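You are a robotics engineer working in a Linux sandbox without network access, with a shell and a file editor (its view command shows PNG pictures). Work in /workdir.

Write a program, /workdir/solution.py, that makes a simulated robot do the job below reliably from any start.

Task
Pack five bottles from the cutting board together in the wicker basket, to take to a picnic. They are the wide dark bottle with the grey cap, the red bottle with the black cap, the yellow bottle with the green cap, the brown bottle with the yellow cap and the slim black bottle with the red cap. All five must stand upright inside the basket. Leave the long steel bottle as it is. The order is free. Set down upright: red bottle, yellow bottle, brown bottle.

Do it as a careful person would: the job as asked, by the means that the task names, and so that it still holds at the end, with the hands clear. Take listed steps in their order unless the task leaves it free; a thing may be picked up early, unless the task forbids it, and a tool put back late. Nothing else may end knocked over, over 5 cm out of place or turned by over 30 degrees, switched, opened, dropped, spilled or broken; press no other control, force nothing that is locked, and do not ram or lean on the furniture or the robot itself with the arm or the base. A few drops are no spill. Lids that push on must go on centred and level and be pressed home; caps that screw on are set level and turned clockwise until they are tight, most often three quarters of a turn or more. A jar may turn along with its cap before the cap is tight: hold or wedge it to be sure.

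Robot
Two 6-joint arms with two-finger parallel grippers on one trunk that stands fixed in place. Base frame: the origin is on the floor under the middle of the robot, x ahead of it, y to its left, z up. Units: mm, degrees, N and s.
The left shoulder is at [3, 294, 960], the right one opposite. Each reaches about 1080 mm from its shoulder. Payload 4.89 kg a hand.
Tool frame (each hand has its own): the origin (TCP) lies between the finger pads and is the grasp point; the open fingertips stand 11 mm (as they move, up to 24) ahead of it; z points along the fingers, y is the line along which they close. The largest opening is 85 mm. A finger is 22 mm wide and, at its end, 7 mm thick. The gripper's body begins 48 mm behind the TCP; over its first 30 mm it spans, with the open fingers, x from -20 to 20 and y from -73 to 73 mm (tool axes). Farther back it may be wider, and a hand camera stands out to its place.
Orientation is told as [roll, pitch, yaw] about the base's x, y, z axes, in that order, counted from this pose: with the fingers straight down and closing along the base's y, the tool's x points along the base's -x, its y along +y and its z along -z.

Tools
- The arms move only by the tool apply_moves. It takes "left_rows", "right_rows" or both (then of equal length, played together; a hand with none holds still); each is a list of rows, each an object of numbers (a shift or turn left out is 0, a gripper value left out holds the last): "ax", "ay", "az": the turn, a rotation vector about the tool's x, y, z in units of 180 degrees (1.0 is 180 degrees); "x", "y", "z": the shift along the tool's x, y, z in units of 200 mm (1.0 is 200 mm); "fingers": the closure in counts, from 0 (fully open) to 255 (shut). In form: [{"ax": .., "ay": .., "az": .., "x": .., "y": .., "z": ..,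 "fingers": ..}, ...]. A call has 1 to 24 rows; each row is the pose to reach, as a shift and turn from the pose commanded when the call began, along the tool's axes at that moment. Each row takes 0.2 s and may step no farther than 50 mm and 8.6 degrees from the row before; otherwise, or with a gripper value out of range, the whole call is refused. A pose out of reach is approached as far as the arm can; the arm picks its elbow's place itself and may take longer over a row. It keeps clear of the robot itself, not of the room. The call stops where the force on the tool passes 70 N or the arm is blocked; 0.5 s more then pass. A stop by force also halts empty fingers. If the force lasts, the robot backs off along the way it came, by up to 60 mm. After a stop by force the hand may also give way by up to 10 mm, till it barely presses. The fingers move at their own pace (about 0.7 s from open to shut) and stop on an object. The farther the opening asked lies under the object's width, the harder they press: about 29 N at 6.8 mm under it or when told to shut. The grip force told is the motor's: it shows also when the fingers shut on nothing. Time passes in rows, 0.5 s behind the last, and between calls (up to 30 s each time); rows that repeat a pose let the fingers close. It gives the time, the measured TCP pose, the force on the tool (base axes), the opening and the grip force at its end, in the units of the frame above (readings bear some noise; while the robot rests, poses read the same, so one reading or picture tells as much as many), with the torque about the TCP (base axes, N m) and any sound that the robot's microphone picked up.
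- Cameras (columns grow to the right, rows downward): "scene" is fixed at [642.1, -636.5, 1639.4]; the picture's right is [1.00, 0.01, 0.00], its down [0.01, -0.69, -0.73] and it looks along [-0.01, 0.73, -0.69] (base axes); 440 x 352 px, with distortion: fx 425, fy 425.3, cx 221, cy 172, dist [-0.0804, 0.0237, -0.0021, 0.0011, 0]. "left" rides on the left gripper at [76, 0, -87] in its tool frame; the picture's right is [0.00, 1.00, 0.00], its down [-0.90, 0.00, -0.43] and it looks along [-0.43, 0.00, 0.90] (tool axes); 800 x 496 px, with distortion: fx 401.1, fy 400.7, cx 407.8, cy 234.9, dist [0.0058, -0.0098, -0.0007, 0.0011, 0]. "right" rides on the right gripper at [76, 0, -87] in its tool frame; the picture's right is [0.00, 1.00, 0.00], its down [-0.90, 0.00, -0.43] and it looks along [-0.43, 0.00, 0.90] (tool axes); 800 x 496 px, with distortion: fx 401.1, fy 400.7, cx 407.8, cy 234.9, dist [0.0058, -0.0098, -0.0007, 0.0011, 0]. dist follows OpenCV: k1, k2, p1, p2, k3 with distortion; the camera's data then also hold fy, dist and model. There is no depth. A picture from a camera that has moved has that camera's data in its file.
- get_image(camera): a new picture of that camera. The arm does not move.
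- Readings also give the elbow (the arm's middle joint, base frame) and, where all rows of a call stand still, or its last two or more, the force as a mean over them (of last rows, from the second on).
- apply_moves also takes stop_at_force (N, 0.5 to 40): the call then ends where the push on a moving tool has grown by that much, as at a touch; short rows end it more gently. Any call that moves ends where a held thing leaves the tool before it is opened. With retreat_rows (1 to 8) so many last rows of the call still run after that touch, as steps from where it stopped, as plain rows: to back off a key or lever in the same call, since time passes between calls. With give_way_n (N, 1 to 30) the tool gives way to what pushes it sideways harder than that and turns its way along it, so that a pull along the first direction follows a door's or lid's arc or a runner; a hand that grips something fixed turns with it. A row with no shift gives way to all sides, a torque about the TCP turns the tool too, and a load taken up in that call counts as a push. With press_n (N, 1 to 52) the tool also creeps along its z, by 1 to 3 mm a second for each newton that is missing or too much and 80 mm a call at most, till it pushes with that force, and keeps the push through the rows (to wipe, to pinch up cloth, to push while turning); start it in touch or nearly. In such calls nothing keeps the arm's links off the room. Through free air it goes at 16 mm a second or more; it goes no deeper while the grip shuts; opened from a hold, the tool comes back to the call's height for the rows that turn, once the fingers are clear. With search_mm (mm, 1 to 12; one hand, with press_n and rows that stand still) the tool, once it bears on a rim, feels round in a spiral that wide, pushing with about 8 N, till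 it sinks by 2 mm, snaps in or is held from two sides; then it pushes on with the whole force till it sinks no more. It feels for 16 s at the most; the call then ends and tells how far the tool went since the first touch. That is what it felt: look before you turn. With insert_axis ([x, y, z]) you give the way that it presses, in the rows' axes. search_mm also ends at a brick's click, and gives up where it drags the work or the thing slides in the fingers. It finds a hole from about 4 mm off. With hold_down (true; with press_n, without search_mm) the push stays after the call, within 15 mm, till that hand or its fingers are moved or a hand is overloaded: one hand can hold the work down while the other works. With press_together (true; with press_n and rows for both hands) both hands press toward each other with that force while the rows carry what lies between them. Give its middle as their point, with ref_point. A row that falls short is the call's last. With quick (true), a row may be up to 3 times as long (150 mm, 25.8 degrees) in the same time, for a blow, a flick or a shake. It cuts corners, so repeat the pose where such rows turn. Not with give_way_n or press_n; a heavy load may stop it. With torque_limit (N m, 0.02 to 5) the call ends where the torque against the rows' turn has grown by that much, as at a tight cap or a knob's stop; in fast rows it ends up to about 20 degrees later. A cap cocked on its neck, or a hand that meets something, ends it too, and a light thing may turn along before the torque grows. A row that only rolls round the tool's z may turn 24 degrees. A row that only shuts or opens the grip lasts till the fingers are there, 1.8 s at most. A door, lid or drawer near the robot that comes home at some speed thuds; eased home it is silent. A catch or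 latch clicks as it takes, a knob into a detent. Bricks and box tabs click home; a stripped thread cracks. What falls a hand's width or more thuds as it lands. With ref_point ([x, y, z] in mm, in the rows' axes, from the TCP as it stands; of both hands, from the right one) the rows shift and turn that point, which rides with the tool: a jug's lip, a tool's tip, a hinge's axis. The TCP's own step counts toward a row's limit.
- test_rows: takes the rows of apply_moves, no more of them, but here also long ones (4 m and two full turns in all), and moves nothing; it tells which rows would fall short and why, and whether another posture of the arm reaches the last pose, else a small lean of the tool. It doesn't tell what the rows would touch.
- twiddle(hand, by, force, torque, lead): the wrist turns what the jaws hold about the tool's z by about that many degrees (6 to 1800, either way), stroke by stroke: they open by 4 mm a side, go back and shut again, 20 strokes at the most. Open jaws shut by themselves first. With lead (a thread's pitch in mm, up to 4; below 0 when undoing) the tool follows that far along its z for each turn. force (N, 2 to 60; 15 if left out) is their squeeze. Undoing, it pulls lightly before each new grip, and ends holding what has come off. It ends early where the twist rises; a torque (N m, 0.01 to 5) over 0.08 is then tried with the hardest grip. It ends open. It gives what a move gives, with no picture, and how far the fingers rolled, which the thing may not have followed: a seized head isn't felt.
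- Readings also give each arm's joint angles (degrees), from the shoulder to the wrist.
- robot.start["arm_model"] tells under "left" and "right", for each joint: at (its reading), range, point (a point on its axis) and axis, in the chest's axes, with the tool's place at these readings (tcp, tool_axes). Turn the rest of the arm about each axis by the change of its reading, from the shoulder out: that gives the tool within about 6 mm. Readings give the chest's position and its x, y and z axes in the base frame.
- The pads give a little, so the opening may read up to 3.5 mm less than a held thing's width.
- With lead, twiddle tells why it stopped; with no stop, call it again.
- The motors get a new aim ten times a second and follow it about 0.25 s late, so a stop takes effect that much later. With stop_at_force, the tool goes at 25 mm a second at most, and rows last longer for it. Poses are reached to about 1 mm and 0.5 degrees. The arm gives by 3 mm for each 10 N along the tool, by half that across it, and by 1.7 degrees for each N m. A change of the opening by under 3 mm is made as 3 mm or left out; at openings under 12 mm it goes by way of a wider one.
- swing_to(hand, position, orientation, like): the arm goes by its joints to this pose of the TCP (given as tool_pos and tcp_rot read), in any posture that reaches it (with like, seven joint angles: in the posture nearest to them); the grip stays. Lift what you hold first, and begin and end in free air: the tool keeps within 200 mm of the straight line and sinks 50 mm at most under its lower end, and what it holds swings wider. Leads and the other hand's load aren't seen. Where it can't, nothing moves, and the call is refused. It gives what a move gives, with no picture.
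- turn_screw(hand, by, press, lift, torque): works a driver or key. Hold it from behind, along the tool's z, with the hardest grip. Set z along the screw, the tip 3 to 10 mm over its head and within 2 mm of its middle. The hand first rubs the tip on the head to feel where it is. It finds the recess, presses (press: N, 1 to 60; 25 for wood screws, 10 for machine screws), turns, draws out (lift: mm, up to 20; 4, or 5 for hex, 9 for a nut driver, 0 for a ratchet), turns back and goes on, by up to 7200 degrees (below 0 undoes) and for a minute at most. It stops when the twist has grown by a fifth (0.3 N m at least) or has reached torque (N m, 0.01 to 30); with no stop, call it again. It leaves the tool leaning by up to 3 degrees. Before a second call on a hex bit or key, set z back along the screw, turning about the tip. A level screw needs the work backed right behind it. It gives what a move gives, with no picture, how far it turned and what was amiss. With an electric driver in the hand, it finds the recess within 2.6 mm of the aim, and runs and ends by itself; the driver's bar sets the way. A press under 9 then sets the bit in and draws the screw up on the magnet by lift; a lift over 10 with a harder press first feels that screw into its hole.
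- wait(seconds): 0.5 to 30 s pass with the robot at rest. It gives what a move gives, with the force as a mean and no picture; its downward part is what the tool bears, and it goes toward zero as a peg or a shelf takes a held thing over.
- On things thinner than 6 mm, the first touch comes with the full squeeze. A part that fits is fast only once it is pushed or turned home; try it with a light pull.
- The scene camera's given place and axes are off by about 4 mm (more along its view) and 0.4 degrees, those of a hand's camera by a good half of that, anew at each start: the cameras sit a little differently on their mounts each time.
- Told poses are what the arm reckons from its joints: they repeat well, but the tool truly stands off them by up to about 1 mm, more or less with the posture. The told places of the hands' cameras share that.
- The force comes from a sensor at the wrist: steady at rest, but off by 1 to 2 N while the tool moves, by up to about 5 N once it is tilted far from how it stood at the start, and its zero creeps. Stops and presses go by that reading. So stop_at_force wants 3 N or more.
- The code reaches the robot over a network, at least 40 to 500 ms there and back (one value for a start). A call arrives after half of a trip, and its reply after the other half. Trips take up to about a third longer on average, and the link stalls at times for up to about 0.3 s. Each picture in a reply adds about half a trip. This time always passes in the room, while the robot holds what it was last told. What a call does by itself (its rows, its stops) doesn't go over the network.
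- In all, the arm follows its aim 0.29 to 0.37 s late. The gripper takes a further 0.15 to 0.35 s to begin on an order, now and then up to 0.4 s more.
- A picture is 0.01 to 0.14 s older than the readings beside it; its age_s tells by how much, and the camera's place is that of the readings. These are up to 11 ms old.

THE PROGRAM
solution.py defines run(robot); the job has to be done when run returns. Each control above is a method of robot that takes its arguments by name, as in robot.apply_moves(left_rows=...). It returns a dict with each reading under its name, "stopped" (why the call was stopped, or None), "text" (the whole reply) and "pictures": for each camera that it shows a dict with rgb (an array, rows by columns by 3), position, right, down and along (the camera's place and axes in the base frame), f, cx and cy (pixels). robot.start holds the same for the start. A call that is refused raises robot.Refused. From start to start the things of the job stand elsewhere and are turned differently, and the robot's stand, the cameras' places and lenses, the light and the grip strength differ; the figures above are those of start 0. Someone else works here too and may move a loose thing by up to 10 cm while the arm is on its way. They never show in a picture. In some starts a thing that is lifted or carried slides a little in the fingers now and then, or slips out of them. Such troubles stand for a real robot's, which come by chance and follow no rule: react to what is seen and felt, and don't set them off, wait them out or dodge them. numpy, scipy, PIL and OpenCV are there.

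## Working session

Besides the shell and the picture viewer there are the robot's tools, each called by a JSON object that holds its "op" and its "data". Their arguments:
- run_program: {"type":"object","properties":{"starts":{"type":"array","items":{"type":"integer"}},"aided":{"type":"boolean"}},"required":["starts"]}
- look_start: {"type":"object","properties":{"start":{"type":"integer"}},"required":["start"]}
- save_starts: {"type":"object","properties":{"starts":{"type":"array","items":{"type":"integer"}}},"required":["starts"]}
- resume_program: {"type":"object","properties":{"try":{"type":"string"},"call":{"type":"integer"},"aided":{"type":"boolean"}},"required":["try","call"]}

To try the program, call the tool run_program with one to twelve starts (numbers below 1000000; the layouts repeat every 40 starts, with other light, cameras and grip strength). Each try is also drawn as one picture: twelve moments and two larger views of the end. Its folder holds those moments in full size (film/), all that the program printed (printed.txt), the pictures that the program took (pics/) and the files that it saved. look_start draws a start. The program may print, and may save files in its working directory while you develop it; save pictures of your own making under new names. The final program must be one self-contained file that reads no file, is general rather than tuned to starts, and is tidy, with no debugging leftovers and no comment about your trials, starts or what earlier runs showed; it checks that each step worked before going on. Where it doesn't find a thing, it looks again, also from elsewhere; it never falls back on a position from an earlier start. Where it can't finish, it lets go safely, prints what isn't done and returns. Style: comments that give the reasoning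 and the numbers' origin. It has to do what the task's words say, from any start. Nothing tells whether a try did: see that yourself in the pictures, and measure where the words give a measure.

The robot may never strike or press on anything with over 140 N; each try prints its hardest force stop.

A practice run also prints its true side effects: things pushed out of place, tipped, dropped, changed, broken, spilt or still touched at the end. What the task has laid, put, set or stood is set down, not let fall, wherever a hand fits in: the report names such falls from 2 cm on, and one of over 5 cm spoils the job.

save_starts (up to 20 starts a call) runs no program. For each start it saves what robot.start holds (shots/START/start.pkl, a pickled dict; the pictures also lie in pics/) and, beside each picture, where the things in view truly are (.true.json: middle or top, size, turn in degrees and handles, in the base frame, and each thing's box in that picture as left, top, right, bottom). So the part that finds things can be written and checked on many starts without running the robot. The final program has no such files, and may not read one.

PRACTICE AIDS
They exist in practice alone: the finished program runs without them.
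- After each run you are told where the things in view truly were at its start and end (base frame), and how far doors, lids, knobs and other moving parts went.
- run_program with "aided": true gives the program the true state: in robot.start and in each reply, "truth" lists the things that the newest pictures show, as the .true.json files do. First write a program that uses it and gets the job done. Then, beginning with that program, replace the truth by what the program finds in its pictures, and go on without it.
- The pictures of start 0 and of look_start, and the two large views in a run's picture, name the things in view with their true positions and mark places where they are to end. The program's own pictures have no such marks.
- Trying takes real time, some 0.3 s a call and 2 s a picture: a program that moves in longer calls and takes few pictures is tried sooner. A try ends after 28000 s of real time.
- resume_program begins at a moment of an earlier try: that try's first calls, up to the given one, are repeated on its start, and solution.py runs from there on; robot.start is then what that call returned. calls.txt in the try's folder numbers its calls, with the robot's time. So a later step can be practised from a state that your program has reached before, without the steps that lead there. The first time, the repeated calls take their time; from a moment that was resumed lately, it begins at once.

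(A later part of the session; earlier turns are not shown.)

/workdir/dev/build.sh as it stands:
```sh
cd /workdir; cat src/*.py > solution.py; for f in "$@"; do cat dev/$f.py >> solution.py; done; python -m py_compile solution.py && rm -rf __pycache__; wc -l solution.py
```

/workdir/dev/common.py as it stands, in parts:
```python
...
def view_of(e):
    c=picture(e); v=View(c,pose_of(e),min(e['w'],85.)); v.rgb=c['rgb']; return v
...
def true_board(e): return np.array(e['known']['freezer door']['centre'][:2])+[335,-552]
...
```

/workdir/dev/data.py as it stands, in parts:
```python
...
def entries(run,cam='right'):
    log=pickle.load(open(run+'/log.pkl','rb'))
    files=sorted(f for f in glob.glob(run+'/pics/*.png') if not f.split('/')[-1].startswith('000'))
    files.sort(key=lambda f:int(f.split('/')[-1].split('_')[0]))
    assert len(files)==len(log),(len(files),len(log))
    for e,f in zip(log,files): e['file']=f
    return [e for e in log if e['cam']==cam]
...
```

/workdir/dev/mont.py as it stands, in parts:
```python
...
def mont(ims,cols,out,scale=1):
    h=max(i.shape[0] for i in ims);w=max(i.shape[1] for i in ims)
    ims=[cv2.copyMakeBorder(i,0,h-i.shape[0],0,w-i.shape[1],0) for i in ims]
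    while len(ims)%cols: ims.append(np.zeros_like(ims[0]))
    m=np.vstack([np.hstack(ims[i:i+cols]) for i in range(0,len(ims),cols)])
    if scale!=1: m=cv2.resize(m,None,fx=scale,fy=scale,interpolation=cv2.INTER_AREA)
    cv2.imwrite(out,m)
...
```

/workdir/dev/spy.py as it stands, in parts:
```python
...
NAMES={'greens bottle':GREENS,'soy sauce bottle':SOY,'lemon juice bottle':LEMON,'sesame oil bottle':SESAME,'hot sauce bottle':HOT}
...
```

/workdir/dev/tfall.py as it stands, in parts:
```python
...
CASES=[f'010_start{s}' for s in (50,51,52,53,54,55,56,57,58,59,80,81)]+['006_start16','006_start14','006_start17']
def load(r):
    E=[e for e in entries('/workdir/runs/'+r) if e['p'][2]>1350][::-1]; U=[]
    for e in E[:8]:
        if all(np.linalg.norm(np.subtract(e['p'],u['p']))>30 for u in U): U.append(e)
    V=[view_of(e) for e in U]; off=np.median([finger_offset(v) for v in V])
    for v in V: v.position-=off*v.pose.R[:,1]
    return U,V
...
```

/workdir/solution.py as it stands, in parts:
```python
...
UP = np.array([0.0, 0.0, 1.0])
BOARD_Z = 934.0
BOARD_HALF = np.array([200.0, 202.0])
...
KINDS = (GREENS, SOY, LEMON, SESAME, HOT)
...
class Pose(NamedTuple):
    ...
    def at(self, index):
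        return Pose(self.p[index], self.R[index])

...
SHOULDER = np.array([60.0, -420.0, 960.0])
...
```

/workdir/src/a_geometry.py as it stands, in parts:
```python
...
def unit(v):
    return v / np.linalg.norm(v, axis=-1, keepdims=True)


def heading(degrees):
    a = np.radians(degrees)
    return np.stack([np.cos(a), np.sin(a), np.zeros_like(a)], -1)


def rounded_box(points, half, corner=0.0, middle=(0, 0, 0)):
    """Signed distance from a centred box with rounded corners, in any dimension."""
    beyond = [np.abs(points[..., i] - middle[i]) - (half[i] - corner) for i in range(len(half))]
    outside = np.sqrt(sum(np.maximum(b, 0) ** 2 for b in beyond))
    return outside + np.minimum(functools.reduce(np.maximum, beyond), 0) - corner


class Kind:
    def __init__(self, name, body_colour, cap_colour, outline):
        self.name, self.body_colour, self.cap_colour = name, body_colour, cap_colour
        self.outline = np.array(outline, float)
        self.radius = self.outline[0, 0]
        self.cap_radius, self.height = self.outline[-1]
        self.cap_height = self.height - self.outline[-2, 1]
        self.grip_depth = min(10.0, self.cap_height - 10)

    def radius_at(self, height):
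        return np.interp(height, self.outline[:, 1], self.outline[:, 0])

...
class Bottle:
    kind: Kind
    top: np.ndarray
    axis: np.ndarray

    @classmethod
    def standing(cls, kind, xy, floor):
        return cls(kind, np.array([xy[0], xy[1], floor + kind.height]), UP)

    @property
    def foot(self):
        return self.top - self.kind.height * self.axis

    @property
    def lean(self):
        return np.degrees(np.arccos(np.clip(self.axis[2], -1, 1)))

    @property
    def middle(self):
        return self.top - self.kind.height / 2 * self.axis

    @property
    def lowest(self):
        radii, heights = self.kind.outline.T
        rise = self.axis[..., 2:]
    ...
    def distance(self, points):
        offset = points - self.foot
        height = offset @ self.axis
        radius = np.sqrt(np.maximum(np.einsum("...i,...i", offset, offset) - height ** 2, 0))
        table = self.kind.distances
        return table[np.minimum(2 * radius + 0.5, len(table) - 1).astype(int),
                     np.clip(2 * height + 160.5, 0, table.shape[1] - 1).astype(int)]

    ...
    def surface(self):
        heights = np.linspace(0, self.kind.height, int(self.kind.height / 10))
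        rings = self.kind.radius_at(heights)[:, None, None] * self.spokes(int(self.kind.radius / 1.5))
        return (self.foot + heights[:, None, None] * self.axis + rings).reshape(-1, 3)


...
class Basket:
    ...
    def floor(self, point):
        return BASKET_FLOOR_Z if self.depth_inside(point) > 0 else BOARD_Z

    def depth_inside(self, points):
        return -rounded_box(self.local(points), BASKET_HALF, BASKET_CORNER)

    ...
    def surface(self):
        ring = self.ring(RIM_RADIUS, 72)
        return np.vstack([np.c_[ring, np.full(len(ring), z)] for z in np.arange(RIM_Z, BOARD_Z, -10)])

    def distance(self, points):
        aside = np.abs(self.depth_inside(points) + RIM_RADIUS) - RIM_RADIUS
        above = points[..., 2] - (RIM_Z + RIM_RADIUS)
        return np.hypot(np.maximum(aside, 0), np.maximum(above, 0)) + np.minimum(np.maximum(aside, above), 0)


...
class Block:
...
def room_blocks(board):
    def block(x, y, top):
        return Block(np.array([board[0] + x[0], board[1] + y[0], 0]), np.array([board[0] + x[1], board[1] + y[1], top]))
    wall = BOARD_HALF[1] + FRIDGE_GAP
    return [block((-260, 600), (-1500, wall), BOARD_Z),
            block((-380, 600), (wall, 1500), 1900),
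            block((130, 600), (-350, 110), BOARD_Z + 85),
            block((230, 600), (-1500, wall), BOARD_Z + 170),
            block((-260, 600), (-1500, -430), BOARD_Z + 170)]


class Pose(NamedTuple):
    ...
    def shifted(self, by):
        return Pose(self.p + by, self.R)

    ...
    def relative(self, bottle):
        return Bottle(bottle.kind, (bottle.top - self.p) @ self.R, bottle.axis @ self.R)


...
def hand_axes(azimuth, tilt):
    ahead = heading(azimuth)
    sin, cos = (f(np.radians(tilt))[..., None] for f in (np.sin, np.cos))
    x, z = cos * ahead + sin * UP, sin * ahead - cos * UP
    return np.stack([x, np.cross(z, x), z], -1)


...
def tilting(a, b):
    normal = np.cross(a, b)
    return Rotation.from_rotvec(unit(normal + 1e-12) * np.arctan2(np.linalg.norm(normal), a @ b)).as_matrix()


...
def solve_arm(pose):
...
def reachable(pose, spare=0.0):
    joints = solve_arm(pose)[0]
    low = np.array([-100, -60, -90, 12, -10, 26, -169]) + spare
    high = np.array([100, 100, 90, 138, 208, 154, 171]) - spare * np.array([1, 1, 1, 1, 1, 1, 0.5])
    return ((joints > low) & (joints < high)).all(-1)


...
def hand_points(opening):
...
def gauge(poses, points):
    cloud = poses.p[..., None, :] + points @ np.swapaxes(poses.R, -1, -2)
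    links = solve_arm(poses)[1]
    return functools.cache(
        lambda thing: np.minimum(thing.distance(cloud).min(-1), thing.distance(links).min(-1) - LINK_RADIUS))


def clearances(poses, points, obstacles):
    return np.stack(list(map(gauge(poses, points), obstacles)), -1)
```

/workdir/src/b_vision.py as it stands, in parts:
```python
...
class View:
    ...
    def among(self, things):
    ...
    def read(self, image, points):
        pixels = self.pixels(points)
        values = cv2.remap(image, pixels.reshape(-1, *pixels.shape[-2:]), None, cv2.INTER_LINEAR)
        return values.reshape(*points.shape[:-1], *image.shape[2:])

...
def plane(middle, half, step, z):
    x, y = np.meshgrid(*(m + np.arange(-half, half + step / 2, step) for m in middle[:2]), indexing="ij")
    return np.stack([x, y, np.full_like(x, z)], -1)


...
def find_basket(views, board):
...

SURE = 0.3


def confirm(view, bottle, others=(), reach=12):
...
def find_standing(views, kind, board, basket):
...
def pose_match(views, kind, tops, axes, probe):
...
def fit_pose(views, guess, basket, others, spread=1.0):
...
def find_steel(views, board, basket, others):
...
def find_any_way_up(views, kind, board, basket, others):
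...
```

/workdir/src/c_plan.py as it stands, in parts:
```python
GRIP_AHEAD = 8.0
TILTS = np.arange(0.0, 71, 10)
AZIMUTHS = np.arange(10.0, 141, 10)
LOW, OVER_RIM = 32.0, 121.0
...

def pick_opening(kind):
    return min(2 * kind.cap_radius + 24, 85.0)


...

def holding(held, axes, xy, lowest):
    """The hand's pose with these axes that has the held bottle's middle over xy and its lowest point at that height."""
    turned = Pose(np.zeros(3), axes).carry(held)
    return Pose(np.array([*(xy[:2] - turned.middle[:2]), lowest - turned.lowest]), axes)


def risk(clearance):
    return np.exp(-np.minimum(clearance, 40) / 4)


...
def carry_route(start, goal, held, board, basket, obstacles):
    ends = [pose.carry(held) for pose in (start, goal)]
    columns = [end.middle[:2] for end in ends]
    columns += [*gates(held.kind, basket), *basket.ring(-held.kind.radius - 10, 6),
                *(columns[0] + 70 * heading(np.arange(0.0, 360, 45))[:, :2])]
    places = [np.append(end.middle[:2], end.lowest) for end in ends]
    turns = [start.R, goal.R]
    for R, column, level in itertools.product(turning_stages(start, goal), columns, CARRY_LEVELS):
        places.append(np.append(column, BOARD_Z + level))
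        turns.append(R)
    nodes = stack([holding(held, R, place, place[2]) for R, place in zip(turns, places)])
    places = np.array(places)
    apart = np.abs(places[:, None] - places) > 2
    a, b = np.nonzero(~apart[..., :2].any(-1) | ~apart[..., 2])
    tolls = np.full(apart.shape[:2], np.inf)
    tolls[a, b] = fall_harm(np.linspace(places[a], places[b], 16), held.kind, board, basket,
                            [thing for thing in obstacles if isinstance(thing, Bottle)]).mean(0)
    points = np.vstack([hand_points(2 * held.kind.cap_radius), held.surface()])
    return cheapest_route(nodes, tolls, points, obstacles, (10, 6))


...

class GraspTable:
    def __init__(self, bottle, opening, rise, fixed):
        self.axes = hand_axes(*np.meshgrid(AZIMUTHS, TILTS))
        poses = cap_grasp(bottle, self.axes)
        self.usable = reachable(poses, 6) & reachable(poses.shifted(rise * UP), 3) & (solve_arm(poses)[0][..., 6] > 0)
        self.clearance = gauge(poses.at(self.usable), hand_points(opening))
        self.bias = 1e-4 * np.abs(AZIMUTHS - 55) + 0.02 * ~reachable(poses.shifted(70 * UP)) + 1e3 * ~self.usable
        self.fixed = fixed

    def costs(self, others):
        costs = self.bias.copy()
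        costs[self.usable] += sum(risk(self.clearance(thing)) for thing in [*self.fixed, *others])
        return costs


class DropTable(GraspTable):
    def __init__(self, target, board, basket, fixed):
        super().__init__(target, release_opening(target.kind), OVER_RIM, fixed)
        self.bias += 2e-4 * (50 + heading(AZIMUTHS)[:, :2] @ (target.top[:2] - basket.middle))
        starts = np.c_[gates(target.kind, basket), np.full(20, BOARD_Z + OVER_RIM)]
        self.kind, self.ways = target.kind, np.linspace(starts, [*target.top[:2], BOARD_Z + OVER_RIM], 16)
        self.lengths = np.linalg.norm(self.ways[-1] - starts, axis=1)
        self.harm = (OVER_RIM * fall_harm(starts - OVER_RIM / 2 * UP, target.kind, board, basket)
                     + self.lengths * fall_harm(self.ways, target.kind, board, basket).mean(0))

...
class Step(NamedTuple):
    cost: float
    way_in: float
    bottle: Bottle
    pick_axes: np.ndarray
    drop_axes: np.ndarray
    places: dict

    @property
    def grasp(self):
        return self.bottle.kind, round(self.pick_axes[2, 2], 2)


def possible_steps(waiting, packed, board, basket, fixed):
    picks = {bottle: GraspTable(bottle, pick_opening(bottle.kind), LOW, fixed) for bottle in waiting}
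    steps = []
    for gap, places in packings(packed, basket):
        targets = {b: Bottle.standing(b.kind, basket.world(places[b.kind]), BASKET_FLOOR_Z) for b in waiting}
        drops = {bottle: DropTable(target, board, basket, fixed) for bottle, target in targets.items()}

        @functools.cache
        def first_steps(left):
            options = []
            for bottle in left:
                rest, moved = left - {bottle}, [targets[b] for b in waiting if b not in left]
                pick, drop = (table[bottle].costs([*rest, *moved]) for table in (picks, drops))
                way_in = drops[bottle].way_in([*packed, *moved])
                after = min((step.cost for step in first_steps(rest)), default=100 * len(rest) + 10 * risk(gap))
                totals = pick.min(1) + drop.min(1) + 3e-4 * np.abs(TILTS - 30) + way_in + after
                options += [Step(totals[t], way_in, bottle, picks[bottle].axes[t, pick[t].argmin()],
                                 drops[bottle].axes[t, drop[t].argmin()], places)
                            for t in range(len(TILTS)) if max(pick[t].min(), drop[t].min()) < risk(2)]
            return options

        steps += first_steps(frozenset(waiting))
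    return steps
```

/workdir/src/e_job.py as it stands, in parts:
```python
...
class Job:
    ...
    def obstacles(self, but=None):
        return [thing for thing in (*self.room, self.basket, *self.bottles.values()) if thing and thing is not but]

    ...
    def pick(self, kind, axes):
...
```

```bash
cd /workdir && cat dev/tfall.py dev/data.py dev/common.py dev/tplan.py dev/mont.py; ls; ls tries 2>/dev/null | tail -40
```

```text
import sys,time; sys.path.insert(0,'/workdir/dev')
from common import *
from multiprocessing import Pool
np.set_printoptions(precision=0,suppress=True,linewidth=200)
CASES=[f'010_start{s}' for s in (50,51,52,53,54,55,56,57,58,59,80,81)]+['006_start16','006_start14','006_start17']
def load(r):
    E=[e for e in entries('/workdir/runs/'+r) if e['p'][2]>1350][::-1]; U=[]
    for e in E[:8]:
        if all(np.linalg.norm(np.subtract(e['p'],u['p']))>30 for u in U): U.append(e)
    V=[view_of(e) for e in U]; off=np.median([finger_offset(v) for v in V])
    for v in V: v.position-=off*v.pose.R[:,1]
    return U,V
def do(r):
    E,V=load(r); e=E[0]; board=true_board(e); basket=find_basket(V,board)[0]; out=r+f' {len(V)} views'; T={NAMES[n]:t for n,t in e['known'].items() if n in NAMES}
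    up={k:b for k in KINDS if (b:=find_standing(V,k,board,basket))}
    t0=time.time(); st,s=find_steel(V,board,basket,up.values()); out+=f" steel {s:.2f} {st.middle-e['known']['steel bottle']['centre']} {st.axis*100} {time.time()-t0:.1f}s"
    for k in KINDS:
        O=[o for o in up.values() if o.kind is not k]+[st]; sS=0
        if k in up: sS=pose_match([v.among([basket,*O]) for v in V],k,up[k].top[None],UP[None],0)[0]
        if k in up and T[k]['tilt']<3: out+=f' | {k.name[:3]} {sS:.2f}'; 
        if k in up and T[k]['tilt']<3 and sS>0.7 and k is not GREENS: continue
        b,s=find_any_way_up(V,k,board,basket,O)
        az=np.degrees(np.arctan2(b.axis[1],b.axis[0]))
        out+=f"\n   {k.name:18s} stand {sS:.2f} s {s:.2f} err {b.middle-T[k]['centre']} lean {b.lean:.0f}/{T[k]['tilt']} az {az:.0f} daz {(az-T[k]['yaw'])%180-90:.0f} low {b.lowest-934:.0f}"
    return out
if __name__=='__main__':
    with Pool(2) as p:
        for o in p.imap(do,CASES): print(o,flush=True)
import pickle,glob,sys,json,cv2,numpy as np
def entries(run,cam='right'):
    log=pickle.load(open(run+'/log.pkl','rb'))
    files=sorted(f for f in glob.glob(run+'/pics/*.png') if not f.split('/')[-1].startswith('000'))
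    files.sort(key=lambda f:int(f.split('/')[-1].split('_')[0]))
    assert len(files)==len(log),(len(files),len(log))
    for e,f in zip(log,files): e['file']=f
    return [e for e in log if e['cam']==cam]
def picture(e):
    f=e['file']; c=json.load(open(f[:-4]+'.json')); c['rgb']=cv2.imread(f)[:,:,::-1].copy()
    for k in ('position','right','down','along','dist'): c[k]=np.array(c[k],float)
    return c
import sys; sys.path.insert(0,'/workdir/dev')
from data import *; from mont import mont
for f in ('a_geometry','b_vision'): exec(open(f'/workdir/src/{f}.py').read())
NAMES={'greens bottle':GREENS,'soy sauce bottle':SOY,'lemon juice bottle':LEMON,'sesame oil bottle':SESAME,'hot sauce bottle':HOT}
RUNS=['/workdir/runs/003_start0']+[f'/workdir/runs/004_start{i}' for i in range(1,13)]
def pose_of(e): return Pose(np.array(e['p']),Rotation.from_euler('xyz',e['o'],degrees=True).as_matrix()@FINGERS_DOWN)
def view_of(e):
    c=picture(e); v=View(c,pose_of(e),min(e['w'],85.)); v.rgb=c['rgb']; return v
def true_bottles(e):
    out={}
    for t in e['truth']:
        if t['name'] in NAMES and 'centre' in t:
            k=NAMES[t['name']]; out[k]=(Bottle(k,np.array(t['centre'])+UP*(k.height-(143 if k is GREENS else k.height)/2),UP),t['tilt'])
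    return out
def true_basket(e):
    t=e['known']['woven basket']; return Basket(np.array(t['centre'][:2]),t['yaw']%180)
def true_board(e): return np.array(e['known']['freezer door']['centre'][:2])+[335,-552]
def draw(v,im,pts,col=(0,255,255),r=1):
    for p in v.pixels(np.reshape(pts,(-1,3))): cv2.circle(im,(int(round(p[0]*16)),int(round(p[1]*16))),r*16,col,-1,cv2.LINE_AA,4)
import sys,time,json,glob
for f in sorted(glob.glob('/workdir/src/*.py')): exec(open(f).read())
from multiprocessing import Pool
NAMES={'greens bottle':GREENS,'soy sauce bottle':SOY,'lemon juice bottle':LEMON,'sesame oil bottle':SESAME,'hot sauce bottle':HOT}
def angles(R): return int(round(np.degrees(np.arctan2(-R[0,1],R[1,1])))),int(round(np.degrees(np.arctan2(R[2,0],-R[2,2]))))
def layout(i):
    T={}
    for f in glob.glob(f'/workdir/shots/{i%20}/pics/*.true.json'):
        t=json.load(open(f)); t=t if isinstance(t,list) else t['things']
        for x in t:
            if 'centre' in x or x['name'] not in T: T[x['name']]=x
    if 'woven basket' not in T: return layout(i+1)
    b=T['woven basket']; basket=Basket(np.array(b.get('centre',b.get('top'))[:2]),b['yaw']%180)
    board=np.array(T['freezer door']['centre'][:2])+[330,-552] if 'freezer door' in T else np.round((basket.middle+[125,82]-[805,-8])/50)*50+[805,-8]
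    if i<20 and all(n in T for n in NAMES): return board,basket,{k:Bottle.standing(k,T[n]['centre'],BOARD_Z) for n,k in NAMES.items()}
    r=np.random.default_rng(i); B={}
    for k in KINDS:
        while 1:
            b=Bottle.standing(k,board+r.uniform([-175,-175],[150,178]),BOARD_Z); l=b.top[:2]-board
            if (l[0]<110-k.radius or l[1]>110+k.radius) and -basket.depth_inside(b.top)>k.radius+22 and all(np.linalg.norm((b.top-o.top)[:2])>k.radius+o.kind.radius+18 for o in B.values()): B[k]=b; break
    return board,basket,B
def do(i):
    j=Job.__new__(Job); j.failed_grasps=[]; j.board,j.basket,j.bottles=layout(i); j.room=room_blocks(j.board); out=f'{i}: '; t0=time.time()
    for n in range(5):
        try: s=j.choose_step()
        except Setback as e: out+=f' FAIL {e} {[b.top[:2].round() for b in j.bottles.values() if not j.is_packed(b)]}'; break
        b=j.bottles[s.bottle.kind]; g=cap_grasp(b,s.pick_axes); h=j.hover_over(g); L=lookout(LOOKOUTS[0],j.board)
        r1=free_route(L,h,85.3,j.obstacles()); del j.bottles[s.bottle.kind]; ob=j.obstacles()
        r2=free_route(h,g,pick_opening(s.bottle.kind),ob)
        t=Bottle.standing(s.bottle.kind,j.basket.world(s.places[s.bottle.kind]),BASKET_FLOOR_Z); d=cap_grasp(t,s.drop_axes); held=g.relative(b)
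        r3=carry_route(g,holding(held,d.R,t.top,BOARD_Z+OVER_RIM),held,j.board,j.basket,ob)
        F=np.array([p.carry(held).foot for p in [g,*r3.poses]]); harm=sum(np.linalg.norm(q-p)*fall_harm(np.linspace(p,q,30),s.bottle.kind,j.board,j.basket,j.bottles.values()).mean() for p,q in zip(F,F[1:]))
        c1=clearances(g,hand_points(pick_opening(s.bottle.kind)),ob).min(); c2=clearances(d,hand_points(release_opening(s.bottle.kind)),ob).min()
        j.bottles[s.bottle.kind]=t; r4=free_route(d.shifted(85*UP),L,85.3,j.obstacles())
        out+=f"{s.bottle.kind.name[:3]} t{angles(g.R)[1]} c{c1:.0f}/{c2:.0f} {'-'.join(f'{z-BOARD_Z:.0f}' for z in F[1:,2])} H{harm/1000:.1f}{'' if r1 and r2 and r4 else ' NOROUTE'}| "
    return out+f'{time.time()-t0:.0f}s'
if __name__=='__main__':
    with Pool(2) as p:
        for o in p.imap(do,range(int(sys.argv[1]),int(sys.argv[2]))): print(o,flush=True)
import sys,cv2,numpy as np
def mont(ims,cols,out,scale=1):
    h=max(i.shape[0] for i in ims);w=max(i.shape[1] for i in ims)
    ims=[cv2.copyMakeBorder(i,0,h-i.shape[0],0,w-i.shape[1],0) for i in ims]
    while len(ims)%cols: ims.append(np.zeros_like(ims[0]))
    m=np.vstack([np.hstack(ims[i:i+cols]) for i in range(0,len(ims),cols)])
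    if scale!=1: m=cv2.resize(m,None,fx=scale,fy=scale,interpolation=cv2.INTER_AREA)
    cv2.imwrite(out,m)
if __name__=='__main__':
    ims=[]
    for f in sys.argv[3:]:
        im=cv2.imread(f); cv2.putText(im,f.split('/')[-1][:-4],(5,20),0,0.6,(0,255,0),2); ims.append(im)
    mont(ims,int(sys.argv[1]),'/workdir/dev/o.png',float(sys.argv[2]))
dev
pics
runs
shots
solution.py
src
start0
```

```bash
cd /workdir && sed -i 's/    for e in E\[:8\]:/    for e in E[:(4 if r.startswith("010") else 8)]:/' dev/tfall.py && export OMP_NUM_THREADS=1 && time python dev/tfall.py; sh dev/build.sh spy
```

```text
010_start50 4 views steel 0.78 [5. 7. 1.] [  0. 100.   0.] 1.4s | wid 0.68
   wide dark bottle   stand 0.68 s 0.77 err [9. 5. 6.] lean 8/0 az -166 daz 84 low 0 | sli 0.86 | yel 0.81 | bro 0.89 | red 0.90
010_start51 4 views steel 0.79 [0. 1. 1.] [ -0. 100.  -0.] 1.4s | wid 0.64
   wide dark bottle   stand 0.64 s 0.76 err [-5. -3.  3.] lean 5/0 az 32 daz 55 low 5 | sli 0.86
   yellow bottle      stand 0.00 s 0.62 err [-2. -1.  0.] lean 90/90 az 66 daz -0 low 0 | bro 0.79 | red 0.92
010_start52 4 views steel 0.74 [-20. -11.  28.] [ -7. 100.   3.] 1.4s
   wide dark bottle   stand 0.00 s 0.49 err [-96.  60. 239.] lean 28/108 az 139 daz 11 low -0 | sli 0.86 | yel 0.82 | bro 0.84 | red 0.74
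010_start53 4 views steel 0.80 [4. 3. 1.] [ -1. 100.   0.] 1.4s | wid 0.86
   wide dark bottle   stand 0.86 s 0.88 err [-1. -1.  2.] lean 0/0 az 39 daz 15 low 6 | sli 0.82
   yellow bottle      stand 0.00 s 0.86 err [ 2. -1.  2.] lean 31/31 az -176 daz 30 low 0 | bro 0.80 | red 0.94
010_start54 4 views steel 0.84 [1. 2. 3.] [ -0. 100.   0.] 1.4s | wid 0.73
   wide dark bottle   stand 0.73 s 0.36 err [ -5.  -9. -32.] lean 7/0 az 21 daz -0 low -32 | sli 0.90 | yel 0.86 | bro 0.86 | red 0.98
010_start55 4 views steel 0.67 [20.  8.  2.] [  2. 100.   0.] 1.2s | wid 0.80
   wide dark bottle   stand 0.80 s 0.82 err [-3.  2.  5.] lean 0/0 az 26 daz -85 low 3 | sli 0.82 | yel 0.86
   brown bottle       stand 0.00 s 0.52 err [2. 9. 0.] lean 90/90 az 66 daz 1 low 0 | red 0.77
010_start56 4 views steel 0.75 [-6. -4.  0.] [  0. 100.  -0.] 1.4s | wid 0.78
   wide dark bottle   stand 0.78 s 0.28 err [260.  80.  15.] lean 84/0 az -83 daz 13 low 47 | sli 0.79
   yellow bottle      stand 0.00 s 0.62 err [-4. -4.  0.] lean 95/90 az 89 daz -1 low -1 | bro 0.81 | red 0.76
010_start57 4 views steel 0.80 [5. 4. 1.] [ -0. 100.   0.] 1.3s | wid 0.71
   wide dark bottle   stand 0.71 s 0.80 err [6. 2. 5.] lean 4/0 az -157 daz 89 low 0 | sli 0.88 | yel 0.85 | bro 0.67
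   brown bottle       stand 0.67 s 0.68 err [2. 3. 1.] lean 2/0 az 108 daz 24 low 0
   red bottle         stand 0.55 s 0.67 err [15.  9.  0.] lean 91/90 az 86 daz -2 low -0
010_start58 4 views steel 0.79 [2. 2. 1.] [ -1. 100.  -0.] 1.3s | wid 0.85
   wide dark bottle   stand 0.85 s 0.85 err [ 1. -1.  3.] lean 1/0 az -176 daz 89 low 1 | sli 0.85 | yel 0.89 | bro 0.75
   red bottle         stand 0.51 s 0.67 err [2. 3. 3.] lean 96/90 az 63 daz -0 low -0
010_start59 4 views steel 0.77 [-0.  3.  1.] [ -1. 100.  -0.] 1.4s | wid 0.71
   wide dark bottle   stand 0.71 s 0.77 err [-2.  3.  6.] lean 4/0 az -60 daz -45 low 7 | sli 0.72
   yellow bottle      stand 0.36 s 0.89 err [0. 2. 4.] lean 55/56 az -173 daz -7 low 5 | bro 0.63
   brown bottle       stand 0.63 s 0.80 err [-6.  5.  1.] lean 6/0 az -41 daz -19 low 4 | red 0.82
010_start80 4 views steel 0.80 [-1.  3.  1.] [  1. 100.  -0.] 1.4s | wid 0.72
   wide dark bottle   stand 0.72 s 0.78 err [1. 2. 2.] lean 1/0 az 90 daz 72 low 5
   slim black bottle  stand 0.44 s 0.81 err [3. 3. 2.] lean 41/41 az 161 daz -78 low 3
   yellow bottle      stand 0.81 s 0.87 err [2. 5. 1.] lean 4/4 az -88 daz -37 low 5
   brown bottle       stand 0.00 s 0.56 err [ 9. 10.  1.] lean 6/2 az -132 daz 79 low 5
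   red bottle         stand 0.66 s 0.53 err [ 42. -49.   1.] lean 19/20 az 142 daz 44 low 5
010_start81 4 views steel 0.77 [-3.  4.  1.] [ -0. 100.  -0.] 1.3s | wid 0.74
   wide dark bottle   stand 0.74 s 0.79 err [6. 7. 8.] lean 11/0 az -146 daz -89 low -0 | sli 0.89 | yel 0.80
   brown bottle       stand 0.00 s 0.64 err [-2.  4.  1.] lean 90/90 az -85 daz -1 low 5 | red 0.85
006_start16 4 views steel 0.85 [-0.  1.  1.] [ -0. 100.  -0.] 1.4s | wid 0.89
   wide dark bottle   stand 0.89 s 0.90 err [-2. -1.  2.] lean 1/0 az -113 daz -77 low 5 | sli 0.86
   yellow bottle      stand 0.00 s 0.58 err [-1. -1. -0.] lean 90/90 az 39 daz 0 low -0 | bro 0.67
   brown bottle       stand 0.67 s 0.82 err [-5.  5.  1.] lean 5/0 az -48 daz 86 low 4 | red 0.87
006_start14 1 views steel 0.83 [2. 3. 1.] [  0. 100.  -0.] 0.4s
   wide dark bottle   stand 0.00 s 0.83 err [-1. -1.  7.] lean 45/50 az -144 daz 8 low 5
   slim black bottle  stand 0.00 s 0.85 err [ 1. -1.  2.] lean 1/0 az 41 daz -65 low 6
   yellow bottle      stand 0.00 s 0.89 err [4. 6. 2.] lean 5/0 az -122 daz -1 low 5
   brown bottle       stand 0.00 s 0.75 err [3. 9. 3.] lean 8/0 az -93 daz -86 low 5
   red bottle         stand 0.00 s 0.93 err [ 25.  37. -53.] lean 90/0 az 59 daz 37 low 0
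006_start17 3 views steel 0.80 [4. 4. 1.] [ -0. 100.  -0.] 1.0s | wid 0.65
   wide dark bottle   stand 0.65 s 0.90 err [1. 9. 6.] lean 7/0 az -100 daz -62 low 6
   slim black bottle  stand 0.24 s 0.69 err [ 3. -0.  2.] lean 89/90 az 23 daz 2 low 0 | yel 0.84 | bro 0.83 | red 0.79
1258 solution.py
real	0m53.003s
user	1m33.945s
sys	0m5.930s
```

```bash
cd /workdir && ls runs | tr '\n' ' ' | cut -c1-1500; python - <<'E'
import sys; sys.path.insert(0,'dev')
from common import *
E=entries('runs/009_start42')
print([ (e['file'].split('/')[-1],e['p']) for e in E[:4]])
b=true_board(E[1]); print(b)
for n,t in E[3]['known'].items():
    if 'centre' in t: print(n,np.round(np.array(t['centre'])-[*b,934]),t.get('size'))
import cv2
mont([cv2.imread(E[1]['file']),cv2.imread(E[2]['file'])],2,'dev/o.png',0.9)
E
```

```text
002_start0 003_start0 004_start1 004_start10 004_start11 004_start12 004_start2 004_start3 004_start4 004_start5 004_start6 004_start7 004_start8 004_start9 005_start1 005_start11 005_start13 005_start14 006_start14 006_start15 006_start16 006_start17 006_start18 006_start19 006_start4 006_start5 007_start16 008_start17 009_start40 009_start41 009_start42 009_start43 009_start44 009_start45 009_start46 009_start47 009_start48 009_start49 010_start50 010_start51 010_start52 010_start53 010_start54 010_start55 010_start56 010_start57 010_start58 010_start59 010_start80 010_start81 
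[('004_right.png', [599.8, -159.7, 1370.3]), ('006_right.png', [618.3, -192.4, 1389.7]), ('008_right.png', [697.7, -261.7, 1389.3]), ('012_right.png', [727.9, 125.2, 1149.5])]
[810.  -8.]
greens bottle [  16. -163.   71.] [74.0, 74.0, 143.0]
hot sauce bottle [ 14. 100.  75.] [44.0, 44.0, 150.0]
lemon juice bottle [-173.   60.   70.] [50.0, 50.0, 140.0]
sesame oil bottle [-47. 176.  75.] [48.0, 48.0, 150.0]
soy sauce bottle [49. 25. 90.] [56.0, 56.0, 180.0]
woven basket [-130.  -82.   50.] [196.0, 146.0, 100.0]
greens bottle cap [  16. -163.  138.] [59.0, 59.0, 16.0]
freezer door [-335.  552.  385.] None
sweetener box [-196. -587.   58.] [115.0, 52.0, 155.0]
cutting board [ 0.  0. -8.] [405.0, 400.0, 16.0]
steel bottle cap [149.  72.  33.] [52.0, 52.0, 25.0]
steel bottle [149. -36.  33.] [70.0, 70.0, 233.0]
```

View /workdir/dev/o.png

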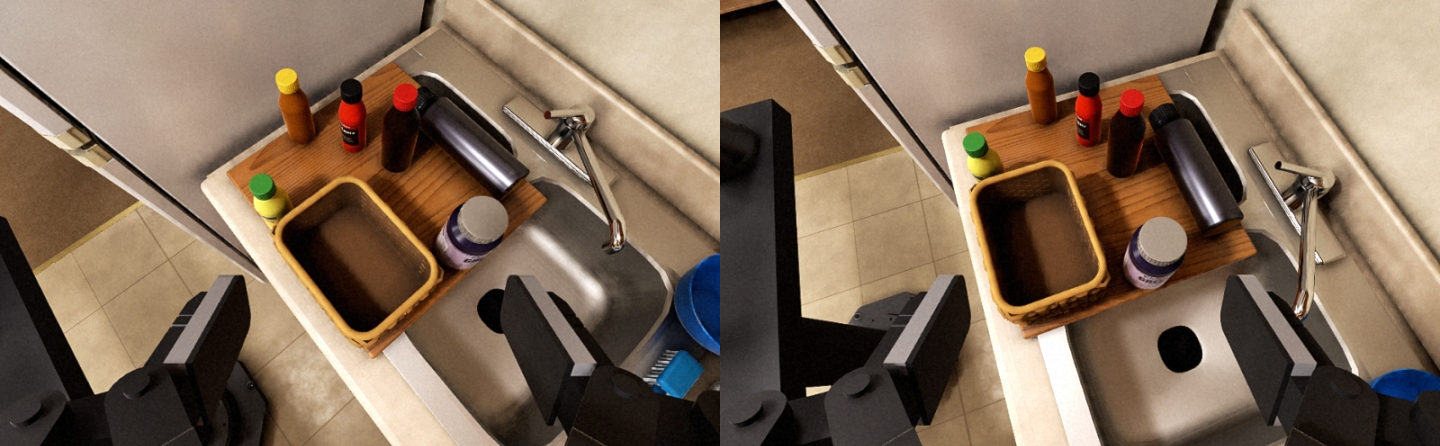

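```bash
cd /workdir && python - <<'E'
import sys; sys.path.insert(0,'dev')
from common import *
E=entries('runs/009_start42'); V=[view_of(e) for e in E[1:3]]; b=true_board(E[1])
def tri(a,c):
    A=np.zeros((3,3));r=np.zeros(3)
    for v,p in zip(V,(a,(c[0]-720,c[1]))):
        d=unit(np.linalg.solve(v.matrix,[p[0]/0.9,p[1]/0.9,1])); M=np.eye(3)-np.outer(d,d); A+=M; r+=M@v.position
    return (np.linalg.solve(A,r)-[*b,934]).round()
print('spout end',tri((617,243),(1302,312)),'lever',tri((548,115),(1279,166)),'hub',tri((580,122),(1315,183)))
E
```

```text
spout end [ 161. -308.   87.] lever [ 241. -112.  100.] hub [ 293. -149.   77.]
```

```bash
cd /workdir && cp -r src dev/src_v1 && python - <<'E'
import re
def sub(f,a,b,n=1):
    s=open(f).read(); assert s.count(a)>=1,(f,a); open(f,'w').write(s.replace(a,b) if n==0 else s.replace(a,b,n))
A,B,C,D,E=[f'src/{x}.py' for x in ('a_geometry','b_vision','c_plan','d_hand','e_job')]
sub(A,"""        self.grip_depth = min(10.0, self.cap_height - 10)
""","""        self.grip_depth = min(10.0, self.cap_height - 10)
        self.tipping_lean = np.degrees(np.arctan(1.8 * self.radius / self.height))
""")
sub(A,"""    @property
    def middle(self):
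        return self.top - self.kind.height / 2 * self.axis
""","""    @property
    def fallen(self):
        return self.lean > self.kind.tipping_lean

    @property
    def middle(self):
        return self.top - self.kind.height / 2 * self.axis
""")
sub(A,"block((130, 600), (-350, 110), BOARD_Z + 85),","block((130, 600), (-350, -210), BOARD_Z + 100),")
sub(A,"""    def depth_inside(self, points):
        return -rounded""","""    def holds(self, bottle):
        return self.depth_inside(bottle.foot + bottle.kind.radius * bottle.axis) > 0

    def stand(self, bottle):
        return Bottle.standing(bottle.kind, bottle.top, self.floor(bottle.top))

    def depth_inside(self, points):
        return -rounded""")
s=open(B).read()
s+='''

def find_bottles(views, board, basket, confirmed):
    def standing_match(bottle):
        others = [other for other in standing.values() if other and other is not bottle]
        return pose_match([view.among([basket, *others]) for view in views], bottle.kind, bottle.top[None], UP[None], 0)[0]

    standing = {kind: confirmed.get(kind) or find_standing(views, kind, board, basket) for kind in KINDS}
    scores = {kind: standing_match(bottle) if bottle else 0 for kind, bottle in standing.items()}
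    found = {kind: basket.stand(standing[kind]) for kind in KINDS if scores[kind] > 0.72}
    steel = find_steel(views, board, basket, found.values())[0]
    fits = {}
    for kind in [kind for kind in KINDS if kind not in found]:
        others = [steel, *found.values()]
        fits[kind] = [find_any_way_up(views, kind, board, basket, others)]
        if standing[kind]:
            fits[kind].append(fit_pose([view.among([basket, *others]) for view in views], standing[kind], basket, others))
    for kind in sorted(fits, key=lambda kind: -max(score for _, score in fits[kind])):
        bottle, score = max(fits[kind], key=lambda fit: fit[1])
        if bottle.fallen and score > max(0.5, scores[kind] + 0.06):
            found[kind] = bottle
        elif scores[kind] > 0.5:
            found[kind] = basket.stand(standing[kind])
        elif score > 0.5:
            found[kind] = basket.stand(bottle)
    return found, steel
'''
open(B,'w').write(s)
E
cat > dev/tfall2.py <<'E'
import sys,time; sys.path.insert(0,'/workdir/dev')
from tfall import *
def do(r):
    E,V=load(r); e=E[0]; board=true_board(e); basket=find_basket(V,board)[0]; T={NAMES[n]:t for n,t in e['known'].items() if n in NAMES}
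    t0=time.time(); F,st=find_bottles(V,board,basket,{}); out=r+f" {len(V)}v {time.time()-t0:.0f}s steel {st.middle-e['known']['steel bottle']['centre']}"
    for k in KINDS:
        if k not in F: out+=f' | {k.name[:3]} MISSING'; continue
        b=F[k]; er=np.linalg.norm(b.middle-T[k]['centre'])
        out+=f" | {k.name[:3]} {er:.0f}"+(f" lean {b.lean:.0f}/{T[k]['tilt']}" if b.lean+T[k]['tilt']>0 else '')
    return out
if __name__=='__main__':
    with Pool(2) as p:
        for o in p.imap(do,CASES+[f'009_start{i}' for i in range(40,50)]): print(o,flush=True)
E
export OMP_NUM_THREADS=1; python dev/tfall2.py
```

```text
010_start50 4v 4s steel [5. 7. 1.] | wid 4 | sli 4 | yel 6 | bro 5 | red 7
010_start51 4v 5s steel [0. 1. 1.] | wid 2 | sli 2 | yel 2 lean 90/90 | bro 2 | red 1
010_start52 4v 4s steel [-20. -11.  28.] | wid MISSING | sli 3 | yel 5 | bro 5 | red 5
010_start53 4v 4s steel [4. 3. 1.] | wid 1 | sli 3 | yel 3 lean 31/31 | bro 0 | red 2
010_start54 4v 3s steel [1. 2. 3.] | wid 1 | sli 1 | yel 2 | bro 3 | red 4
010_start55 4v 4s steel [20.  8.  2.] | wid 5 | sli 3 | yel 5 | bro 9 lean 90/90 | red 3
010_start56 4v 4s steel [-6. -4.  0.] | wid 4 | sli 7 | yel 6 lean 95/90 | bro 7 | red 5
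010_start57 4v 7s steel [5. 4. 1.] | wid 3 | sli 4 | yel 3 | bro 5 | red 18 lean 91/90
010_start58 4v 4s steel [2. 2. 1.] | wid 2 | sli 2 | yel 2 | bro 1 | red 5 lean 96/90
010_start59 4v 7s steel [-0.  3.  1.] | wid 1 | sli 1 | yel 4 lean 55/56 | bro 0 | red 1
010_start80 4v 7s steel [-1.  3.  1.] | wid 3 | sli 5 lean 41/41 | yel 3 lean 0/4 | bro MISSING | red 5 lean 17/20
010_start81 4v 4s steel [-3.  4.  1.] | wid 4 | sli 3 | yel 2 | bro 5 lean 90/90 | red 2
006_start16 4v 5s steel [-0.  1.  1.] | wid 2 | sli 1 | yel 2 lean 90/90 | bro 1 | red 2
006_start14 1v 3s steel [2. 3. 1.] | wid 7 lean 45/50 | sli 2 | yel 1 | bro 3 | red 69 lean 90/0
006_start17 3v 4s steel [4. 4. 1.] | wid 2 | sli 4 lean 89/90 | yel 3 | bro 2 | red 1
009_start40 2v 2s steel [1. 3. 0.] | wid 1 | sli 0 | yel 1 | bro 1 | red 1
009_start41 3v 6s steel [-1. -1.  2.] | wid 219 | sli 227 | yel 184 | bro 4 | red 190
009_start42 2v 1s steel [-1. -1.  1.] | wid 4 | sli 3 | yel 2 | bro 3 | red 3
009_start43 2v 3s steel [2. 5. 2.] | wid 4 | sli 4 | yel 4 | bro 11 | red 4
009_start44 2v 2s steel [4. 2. 1.] | wid 3 | sli 2 | yel 2 | bro 1 | red 2
009_start45 2v 2s steel [-5.  0.  1.] | wid 3 | sli 4 | yel 2 | bro 3 | red 2
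009_start46 3v 3s steel [3. 1. 1.] | wid 2 | sli 1 | yel 1 | bro 1 | red 1
009_start47 2v 3s steel [-2.  1.  1.] | wid 2 | sli 1 | yel 2 | bro 2 | red 2
009_start48 2v 3s steel [5. 3. 1.] | wid 3 | sli 1 | yel 2 | bro 2 | red 1
009_start49 2v 2s steel [-4. -0.  2.] | wid 3 | sli 2 | yel 1 | bro 3 | red 2
```

```bash
cd /workdir && cat > dev/ed.py <<'E'
A,B,C,D,E=[f'/workdir/src/{x}.py' for x in ('a_geometry','b_vision','c_plan','d_hand','e_job')]
def sub(f,a,b,n=1):
    s=open(f).read(); assert s.count(a)>=1,(f,a); open(f,'w').write(s.replace(a,b) if n==0 else s.replace(a,b,n))
def between(f,a,z,b):
    s=open(f).read(); i=s.index(a); j=s.index(z,i) if z else len(s); open(f,'w').write(s[:i]+b+s[j:])
E
python - <<'X'
import sys; sys.path.insert(0,'dev')
from ed import *
between(B,"def find_bottles(",None,'''def find_bottles(views, board, basket, confirmed):
    def standing_match(bottle):
        others = [other for other in standing.values() if other and other is not bottle]
        return pose_match([view.among([basket, *others]) for view in views], bottle.kind, bottle.top[None], UP[None], 0)[0]

    standing = {kind: confirmed.get(kind) or find_standing(views, kind, board, basket) for kind in KINDS}
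    scores = {kind: standing_match(bottle) if bottle else 0 for kind, bottle in standing.items()}
    found = {kind: basket.stand(standing[kind]) for kind in KINDS if scores[kind] > CLEAR_MATCH}
    steel = find_steel(views, board, basket, found.values())[0]
    for kind in 2 * sorted(KINDS, key=lambda kind: -scores[kind]):
        if kind in found:
            continue
        others = [steel, *found.values()]
        fits = [find_any_way_up(views, kind, board, basket, others)]
        if standing[kind]:
            fits.append(fit_pose([view.among([basket, *others]) for view in views], standing[kind], basket, others))
        bottle, score = max(fits, key=lambda fit: fit[1])
        if bottle.fallen and score > max(FAIR_MATCH, scores[kind] + 0.06):
            found[kind] = bottle
        elif max(scores[kind], score) > FAIR_MATCH:
            found[kind] = basket.stand(standing[kind] if scores[kind] > FAIR_MATCH else bottle)
    return found, steel
''')
sub(B,"SURE = 0.3\n","SURE = 0.3\nFAIR_MATCH, CLEAR_MATCH = 0.5, 0.72\n")

between(C,"def pick_opening(","def holding(",'''def pick_opening(width):
    return min(width + 24, 85.0)


def release_opening(width):
    return min(width + 14, 85.0)


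class Grip(NamedTuple):
    depth: float
    axes: np.ndarray

    def on(self, bottle):
        axes = tilting(UP, bottle.axis) @ self.axes
        return Pose(bottle.top - self.depth * bottle.axis - GRIP_AHEAD * axes[..., 2], axes)

    def width(self, kind):
        return round(2 * kind.radius_at(kind.height - self.depth), 1)


def held_width(held):
    return round(2 * held.kind.radius_at((GRIP_AHEAD * UP - held.foot) @ held.axis), 1)


''')
sub(C,"hand_points(2 * held.kind.cap_radius)","hand_points(held_width(held))")
between(C,"class GraspTable:","    def costs(",'''class GraspTable:
    def __init__(self, bottle, opening, rise, fixed):
        self.axes, self.depth = hand_axes(*np.meshgrid(AZIMUTHS, TILTS)), bottle.kind.grip_depth
        poses = Grip(self.depth, self.axes).on(bottle)
        self.usable = reachable(poses, 6) & reachable(poses.shifted(rise * UP), 3) & (solve_arm(poses)[0][..., 6] > 0)
        self.clearance = gauge(poses.at(self.usable), hand_points(opening(2 * bottle.kind.cap_radius)))
        self.bias = 1e-4 * np.abs(AZIMUTHS - 55) + 0.02 * ~reachable(poses.shifted(70 * UP)) + 1e3 * ~self.usable
        self.fixed = fixed

    def best_grip(self, costs, row):
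        return Grip(self.depth, self.axes[row, costs[row].argmin()])

''')
sub(C,"release_opening(target.kind), OVER_RIM","release_opening, OVER_RIM")
sub(C,"pick_opening(bottle.kind), LOW","pick_opening, LOW")
sub(C,"""    pick_axes: np.ndarray
    drop_axes: np.ndarray
""","""    pick: Grip
    drop: Grip
""")
sub(C,"round(self.pick_axes[2, 2], 2)","round(self.pick.axes[2, 2], 2)")
sub(C,"""picks[bottle].axes[t, pick[t].argmin()],
                                 drops[bottle].axes[t, drop[t].argmin()], places)""","""picks[bottle].best_grip(pick, t),
                                 drops[bottle].best_grip(drop, t), places)""")
open(C,'a').write('''

class AnyGrip:
    """Every way to grip a bottle in any pose. Rows: where along it and at what angle to it. Columns: from which side."""

    SLANTS = np.arange(-130.0, 131, 10)

    def __init__(self, bottle, opening, obstacles):
        kind, bearing = bottle.kind, np.degrees(np.arctan2(bottle.axis[1], bottle.axis[0]))
        axes = hand_axes(*np.meshgrid(bearing + np.arange(0.0, 360, 15), self.SLANTS))
        self.grips, costs = [], []
        for depth in (kind.grip_depth, 0.45 * kind.height, 0.8 * kind.height):
            grip = Grip(depth, axes)
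            poses = grip.on(bottle)
            usable = reachable(poses, 6) & reachable(poses.shifted(LOW * UP), 3)
            room = clearances(poses.at(usable), hand_points(opening(grip.width(kind))), [bottle, *obstacles])
            lever = abs(depth - 0.55 * kind.height) * np.sin(np.radians(bottle.lean))
            cost = np.full(usable.shape, np.inf)
            cost[usable] = np.where(room.min(-1) > 2, risk(room).sum(-1) + (lever / 120) ** 2, np.inf)
            costs.append(cost.min(1))
            self.grips += [Grip(depth, row[side]) for row, side in zip(axes, cost.argmin(1))]
        self.costs = np.concatenate(costs)


def roomiest(candidates, board, obstacles, near, count):
    def cost(bottle):
        skin = bottle.surface()
        room = min(thing.distance(skin[skin[:, 2] > BOARD_Z + 25]).min() for thing in obstacles[1:])
        inside = -rounded_box(skin[:, :2] - board, BOARD_HALF).max()
        return 10 * risk(room - 4) + 10 * risk(inside) + 3e-4 * np.linalg.norm(bottle.middle[:2] - near[:2])

    chosen = []
    for score, bottle in sorted(((cost(bottle), bottle) for bottle in candidates), key=lambda pair: pair[0]):
        if score < 1 and len(chosen) < count and all(
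                np.linalg.norm(bottle.top - other.top) + np.linalg.norm(bottle.foot - other.foot) > 90 for other in chosen):
            chosen.append(bottle)
    return chosen


class Rescue(NamedTuple):
    cost: float
    pick: Grip
    drop: Grip
    target: Bottle


def possible_rescues(bottle, board, obstacles):
    kind, spots = bottle.kind, plane(board, 170, 20.0, BOARD_Z).reshape(-1, 3)
    spots = spots[np.linalg.norm(spots - SHOULDER, axis=1) < 950]
    standing = [Bottle.standing(kind, spot, BOARD_Z) for spot in spots]
    lying = [Bottle(kind, spot + kind.radius * UP + kind.height / 2 * axis, axis)
             for spot in spots[::2] for axis in heading(np.arange(150.0, 300, 20))]
    picks, stand_ups, rescues = AnyGrip(bottle, pick_opening, obstacles), np.inf, []

    def add(target, drops, after):
        totals = picks.costs + drops.costs + after + 3e-4 * np.linalg.norm(target.middle - bottle.middle)
        rescues.extend(Rescue(totals[row], picks.grips[row], drops.grips[row], target)
                       for row in np.flatnonzero(np.isfinite(totals)))

    for target in roomiest(standing, board, obstacles, bottle.middle, 8):
        drops = AnyGrip(target, release_opening, obstacles)
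        stand_ups = np.minimum(stand_ups, drops.costs)
        add(target, drops, GraspTable(target, pick_opening, LOW, obstacles).costs([]).min())
    for target in roomiest(lying, board, obstacles, bottle.middle, 8):
        drops = AnyGrip(target, release_opening, obstacles)
        add(target, drops, 0.6 + (drops.costs + stand_ups).min())
    return sorted(rescues, key=lambda rescue: rescue.cost)
''')
X
cat > dev/trescue.py <<'E'
import sys,time; sys.path.insert(0,'/workdir/dev')
from tfall import *
import common
for f in ('c_plan','d_hand','e_job'): exec(open(f'/workdir/src/{f}.py').read())
def slant(g): return round(np.degrees(np.arctan2(g.axes[2,0],-g.axes[2,2])))
def world(R): return f"tilt {np.degrees(np.arccos(-R[2,2])):.0f} toward {np.degrees(np.arctan2(R[1,2],R[0,2])):.0f}"
def state(r):
    f=f'/workdir/dev/cache_{r}.pkl'
    if not os.path.exists(f):
        E,V=load(r); board=true_board(E[0]); basket=find_basket(V,board)[0]; F,st=find_bottles(V,board,basket,{})
        pickle.dump((board,basket.middle,basket.yaw,[(KINDS.index(k),b.top,b.axis) for k,b in F.items()],st.top,st.axis),open(f,'wb'))
    board,m,y,F,t,a=pickle.load(open(f,'rb'))
    return board,Basket(m,y),{KINDS[i]:Bottle(KINDS[i],t,a) for i,t,a in F},Bottle(STEEL,t,a)
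import os
def do(r):
    board,basket,F,st=state(r); out=r
    for b in F.values():
        if not b.fallen: continue
        ob=[*room_blocks(board),basket,st,*[o for o in F.values() if o is not b]]; t0=time.time()
        R=possible_rescues(b,board,ob); out+=f"\n  {b.kind.name} mid {b.middle[:2]} lean {b.lean:.0f} az {np.degrees(np.arctan2(b.axis[1],b.axis[0])):.0f} in {basket.holds(b)}: {len(R)} options {time.time()-t0:.0f}s"
        for i,s in enumerate(R[:12]):
            g=s.pick.on(b); held=g.relative(b); rt=carry_route(g,s.drop.on(s.target).shifted(LOW*UP),held,board,basket,ob)
            if rt:
                out+=f"\n    #{i} cost {s.cost:.2f} depth {s.pick.depth:.0f} slant {slant(s.pick)} pick {world(g.R)} drop {world(s.drop.on(s.target).R)} target {s.target.middle[:2]} lean {s.target.lean:.0f} route {len(rt.poses)} {rt.cost:.0f} {time.time()-t0:.0f}s"; break
    return out
if __name__=='__main__':
    with Pool(2) as p:
        for o in p.imap(do,[c for c in CASES if c not in ('010_start50','010_start52','010_start54')]): print(o,flush=True)
E
export OMP_NUM_THREADS=1; python dev/trescue.py
```

```text
010_start51
  yellow bottle mid [732. 152.] lean 90 az 66 in False: 0 options 2s
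010_start53
  yellow bottle mid [788. -72.] lean 31 az -176 in False: 80 options 2s
    #0 cost 0.45 depth 10 slant 40 pick tilt 9 toward -176 drop tilt 40 toward 45 target [820. -68.] lean 0 route 2 492 3s
010_start55
  brown bottle mid [783. 114.] lean 90 az 66 in False: 0 options 2s
010_start56
  yellow bottle mid [728. 104.] lean 95 az 89 in False: 0 options 2s
010_start57
  red bottle mid [805. 123.] lean 91 az 86 in False: 0 options 2s
010_start58
  red bottle mid [765.  58.] lean 96 az 63 in False: 0 options 2s
010_start59
  yellow bottle mid [ 678. -155.] lean 55 az -173 in True: 0 options 2s
010_start80
  red bottle mid [ 633. -115.] lean 17 az 91 in True: 14 options 2s
  slim black bottle mid [ 675. -160.] lean 41 az 161 in True: 165 options 2s
    #0 cost 0.52 depth 10 slant -10 pick tilt 37 toward -4 drop tilt 10 toward -60 target [ 820. -168.] lean 0 route 5 10203 3s
010_start81
  brown bottle mid [717. -86.] lean 90 az -85 in True: 0 options 2s
006_start16
  yellow bottle mid [716. 150.] lean 90 az 39 in False: 15 options 2s
    #0 cost 1.36 depth 63 slant -100 pick tilt 10 toward 39 drop tilt 10 toward 150 target [720. 102.] lean 90 route 3 610 2s
006_start14
  wide dark bottle mid [ 675. -132.] lean 45 az -144 in True: 142 options 2s
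    #0 cost 0.47 depth 6 slant -40 pick tilt 5 toward 36 drop tilt 40 toward 60 target [ 840. -118.] lean 0 route 5 5481 3s
  red bottle mid [840. 174.] lean 90 az 59 in False: 0 options 2s
006_start17
  slim black bottle mid [905. 166.] lean 89 az 23 in False: 0 options 1s
```

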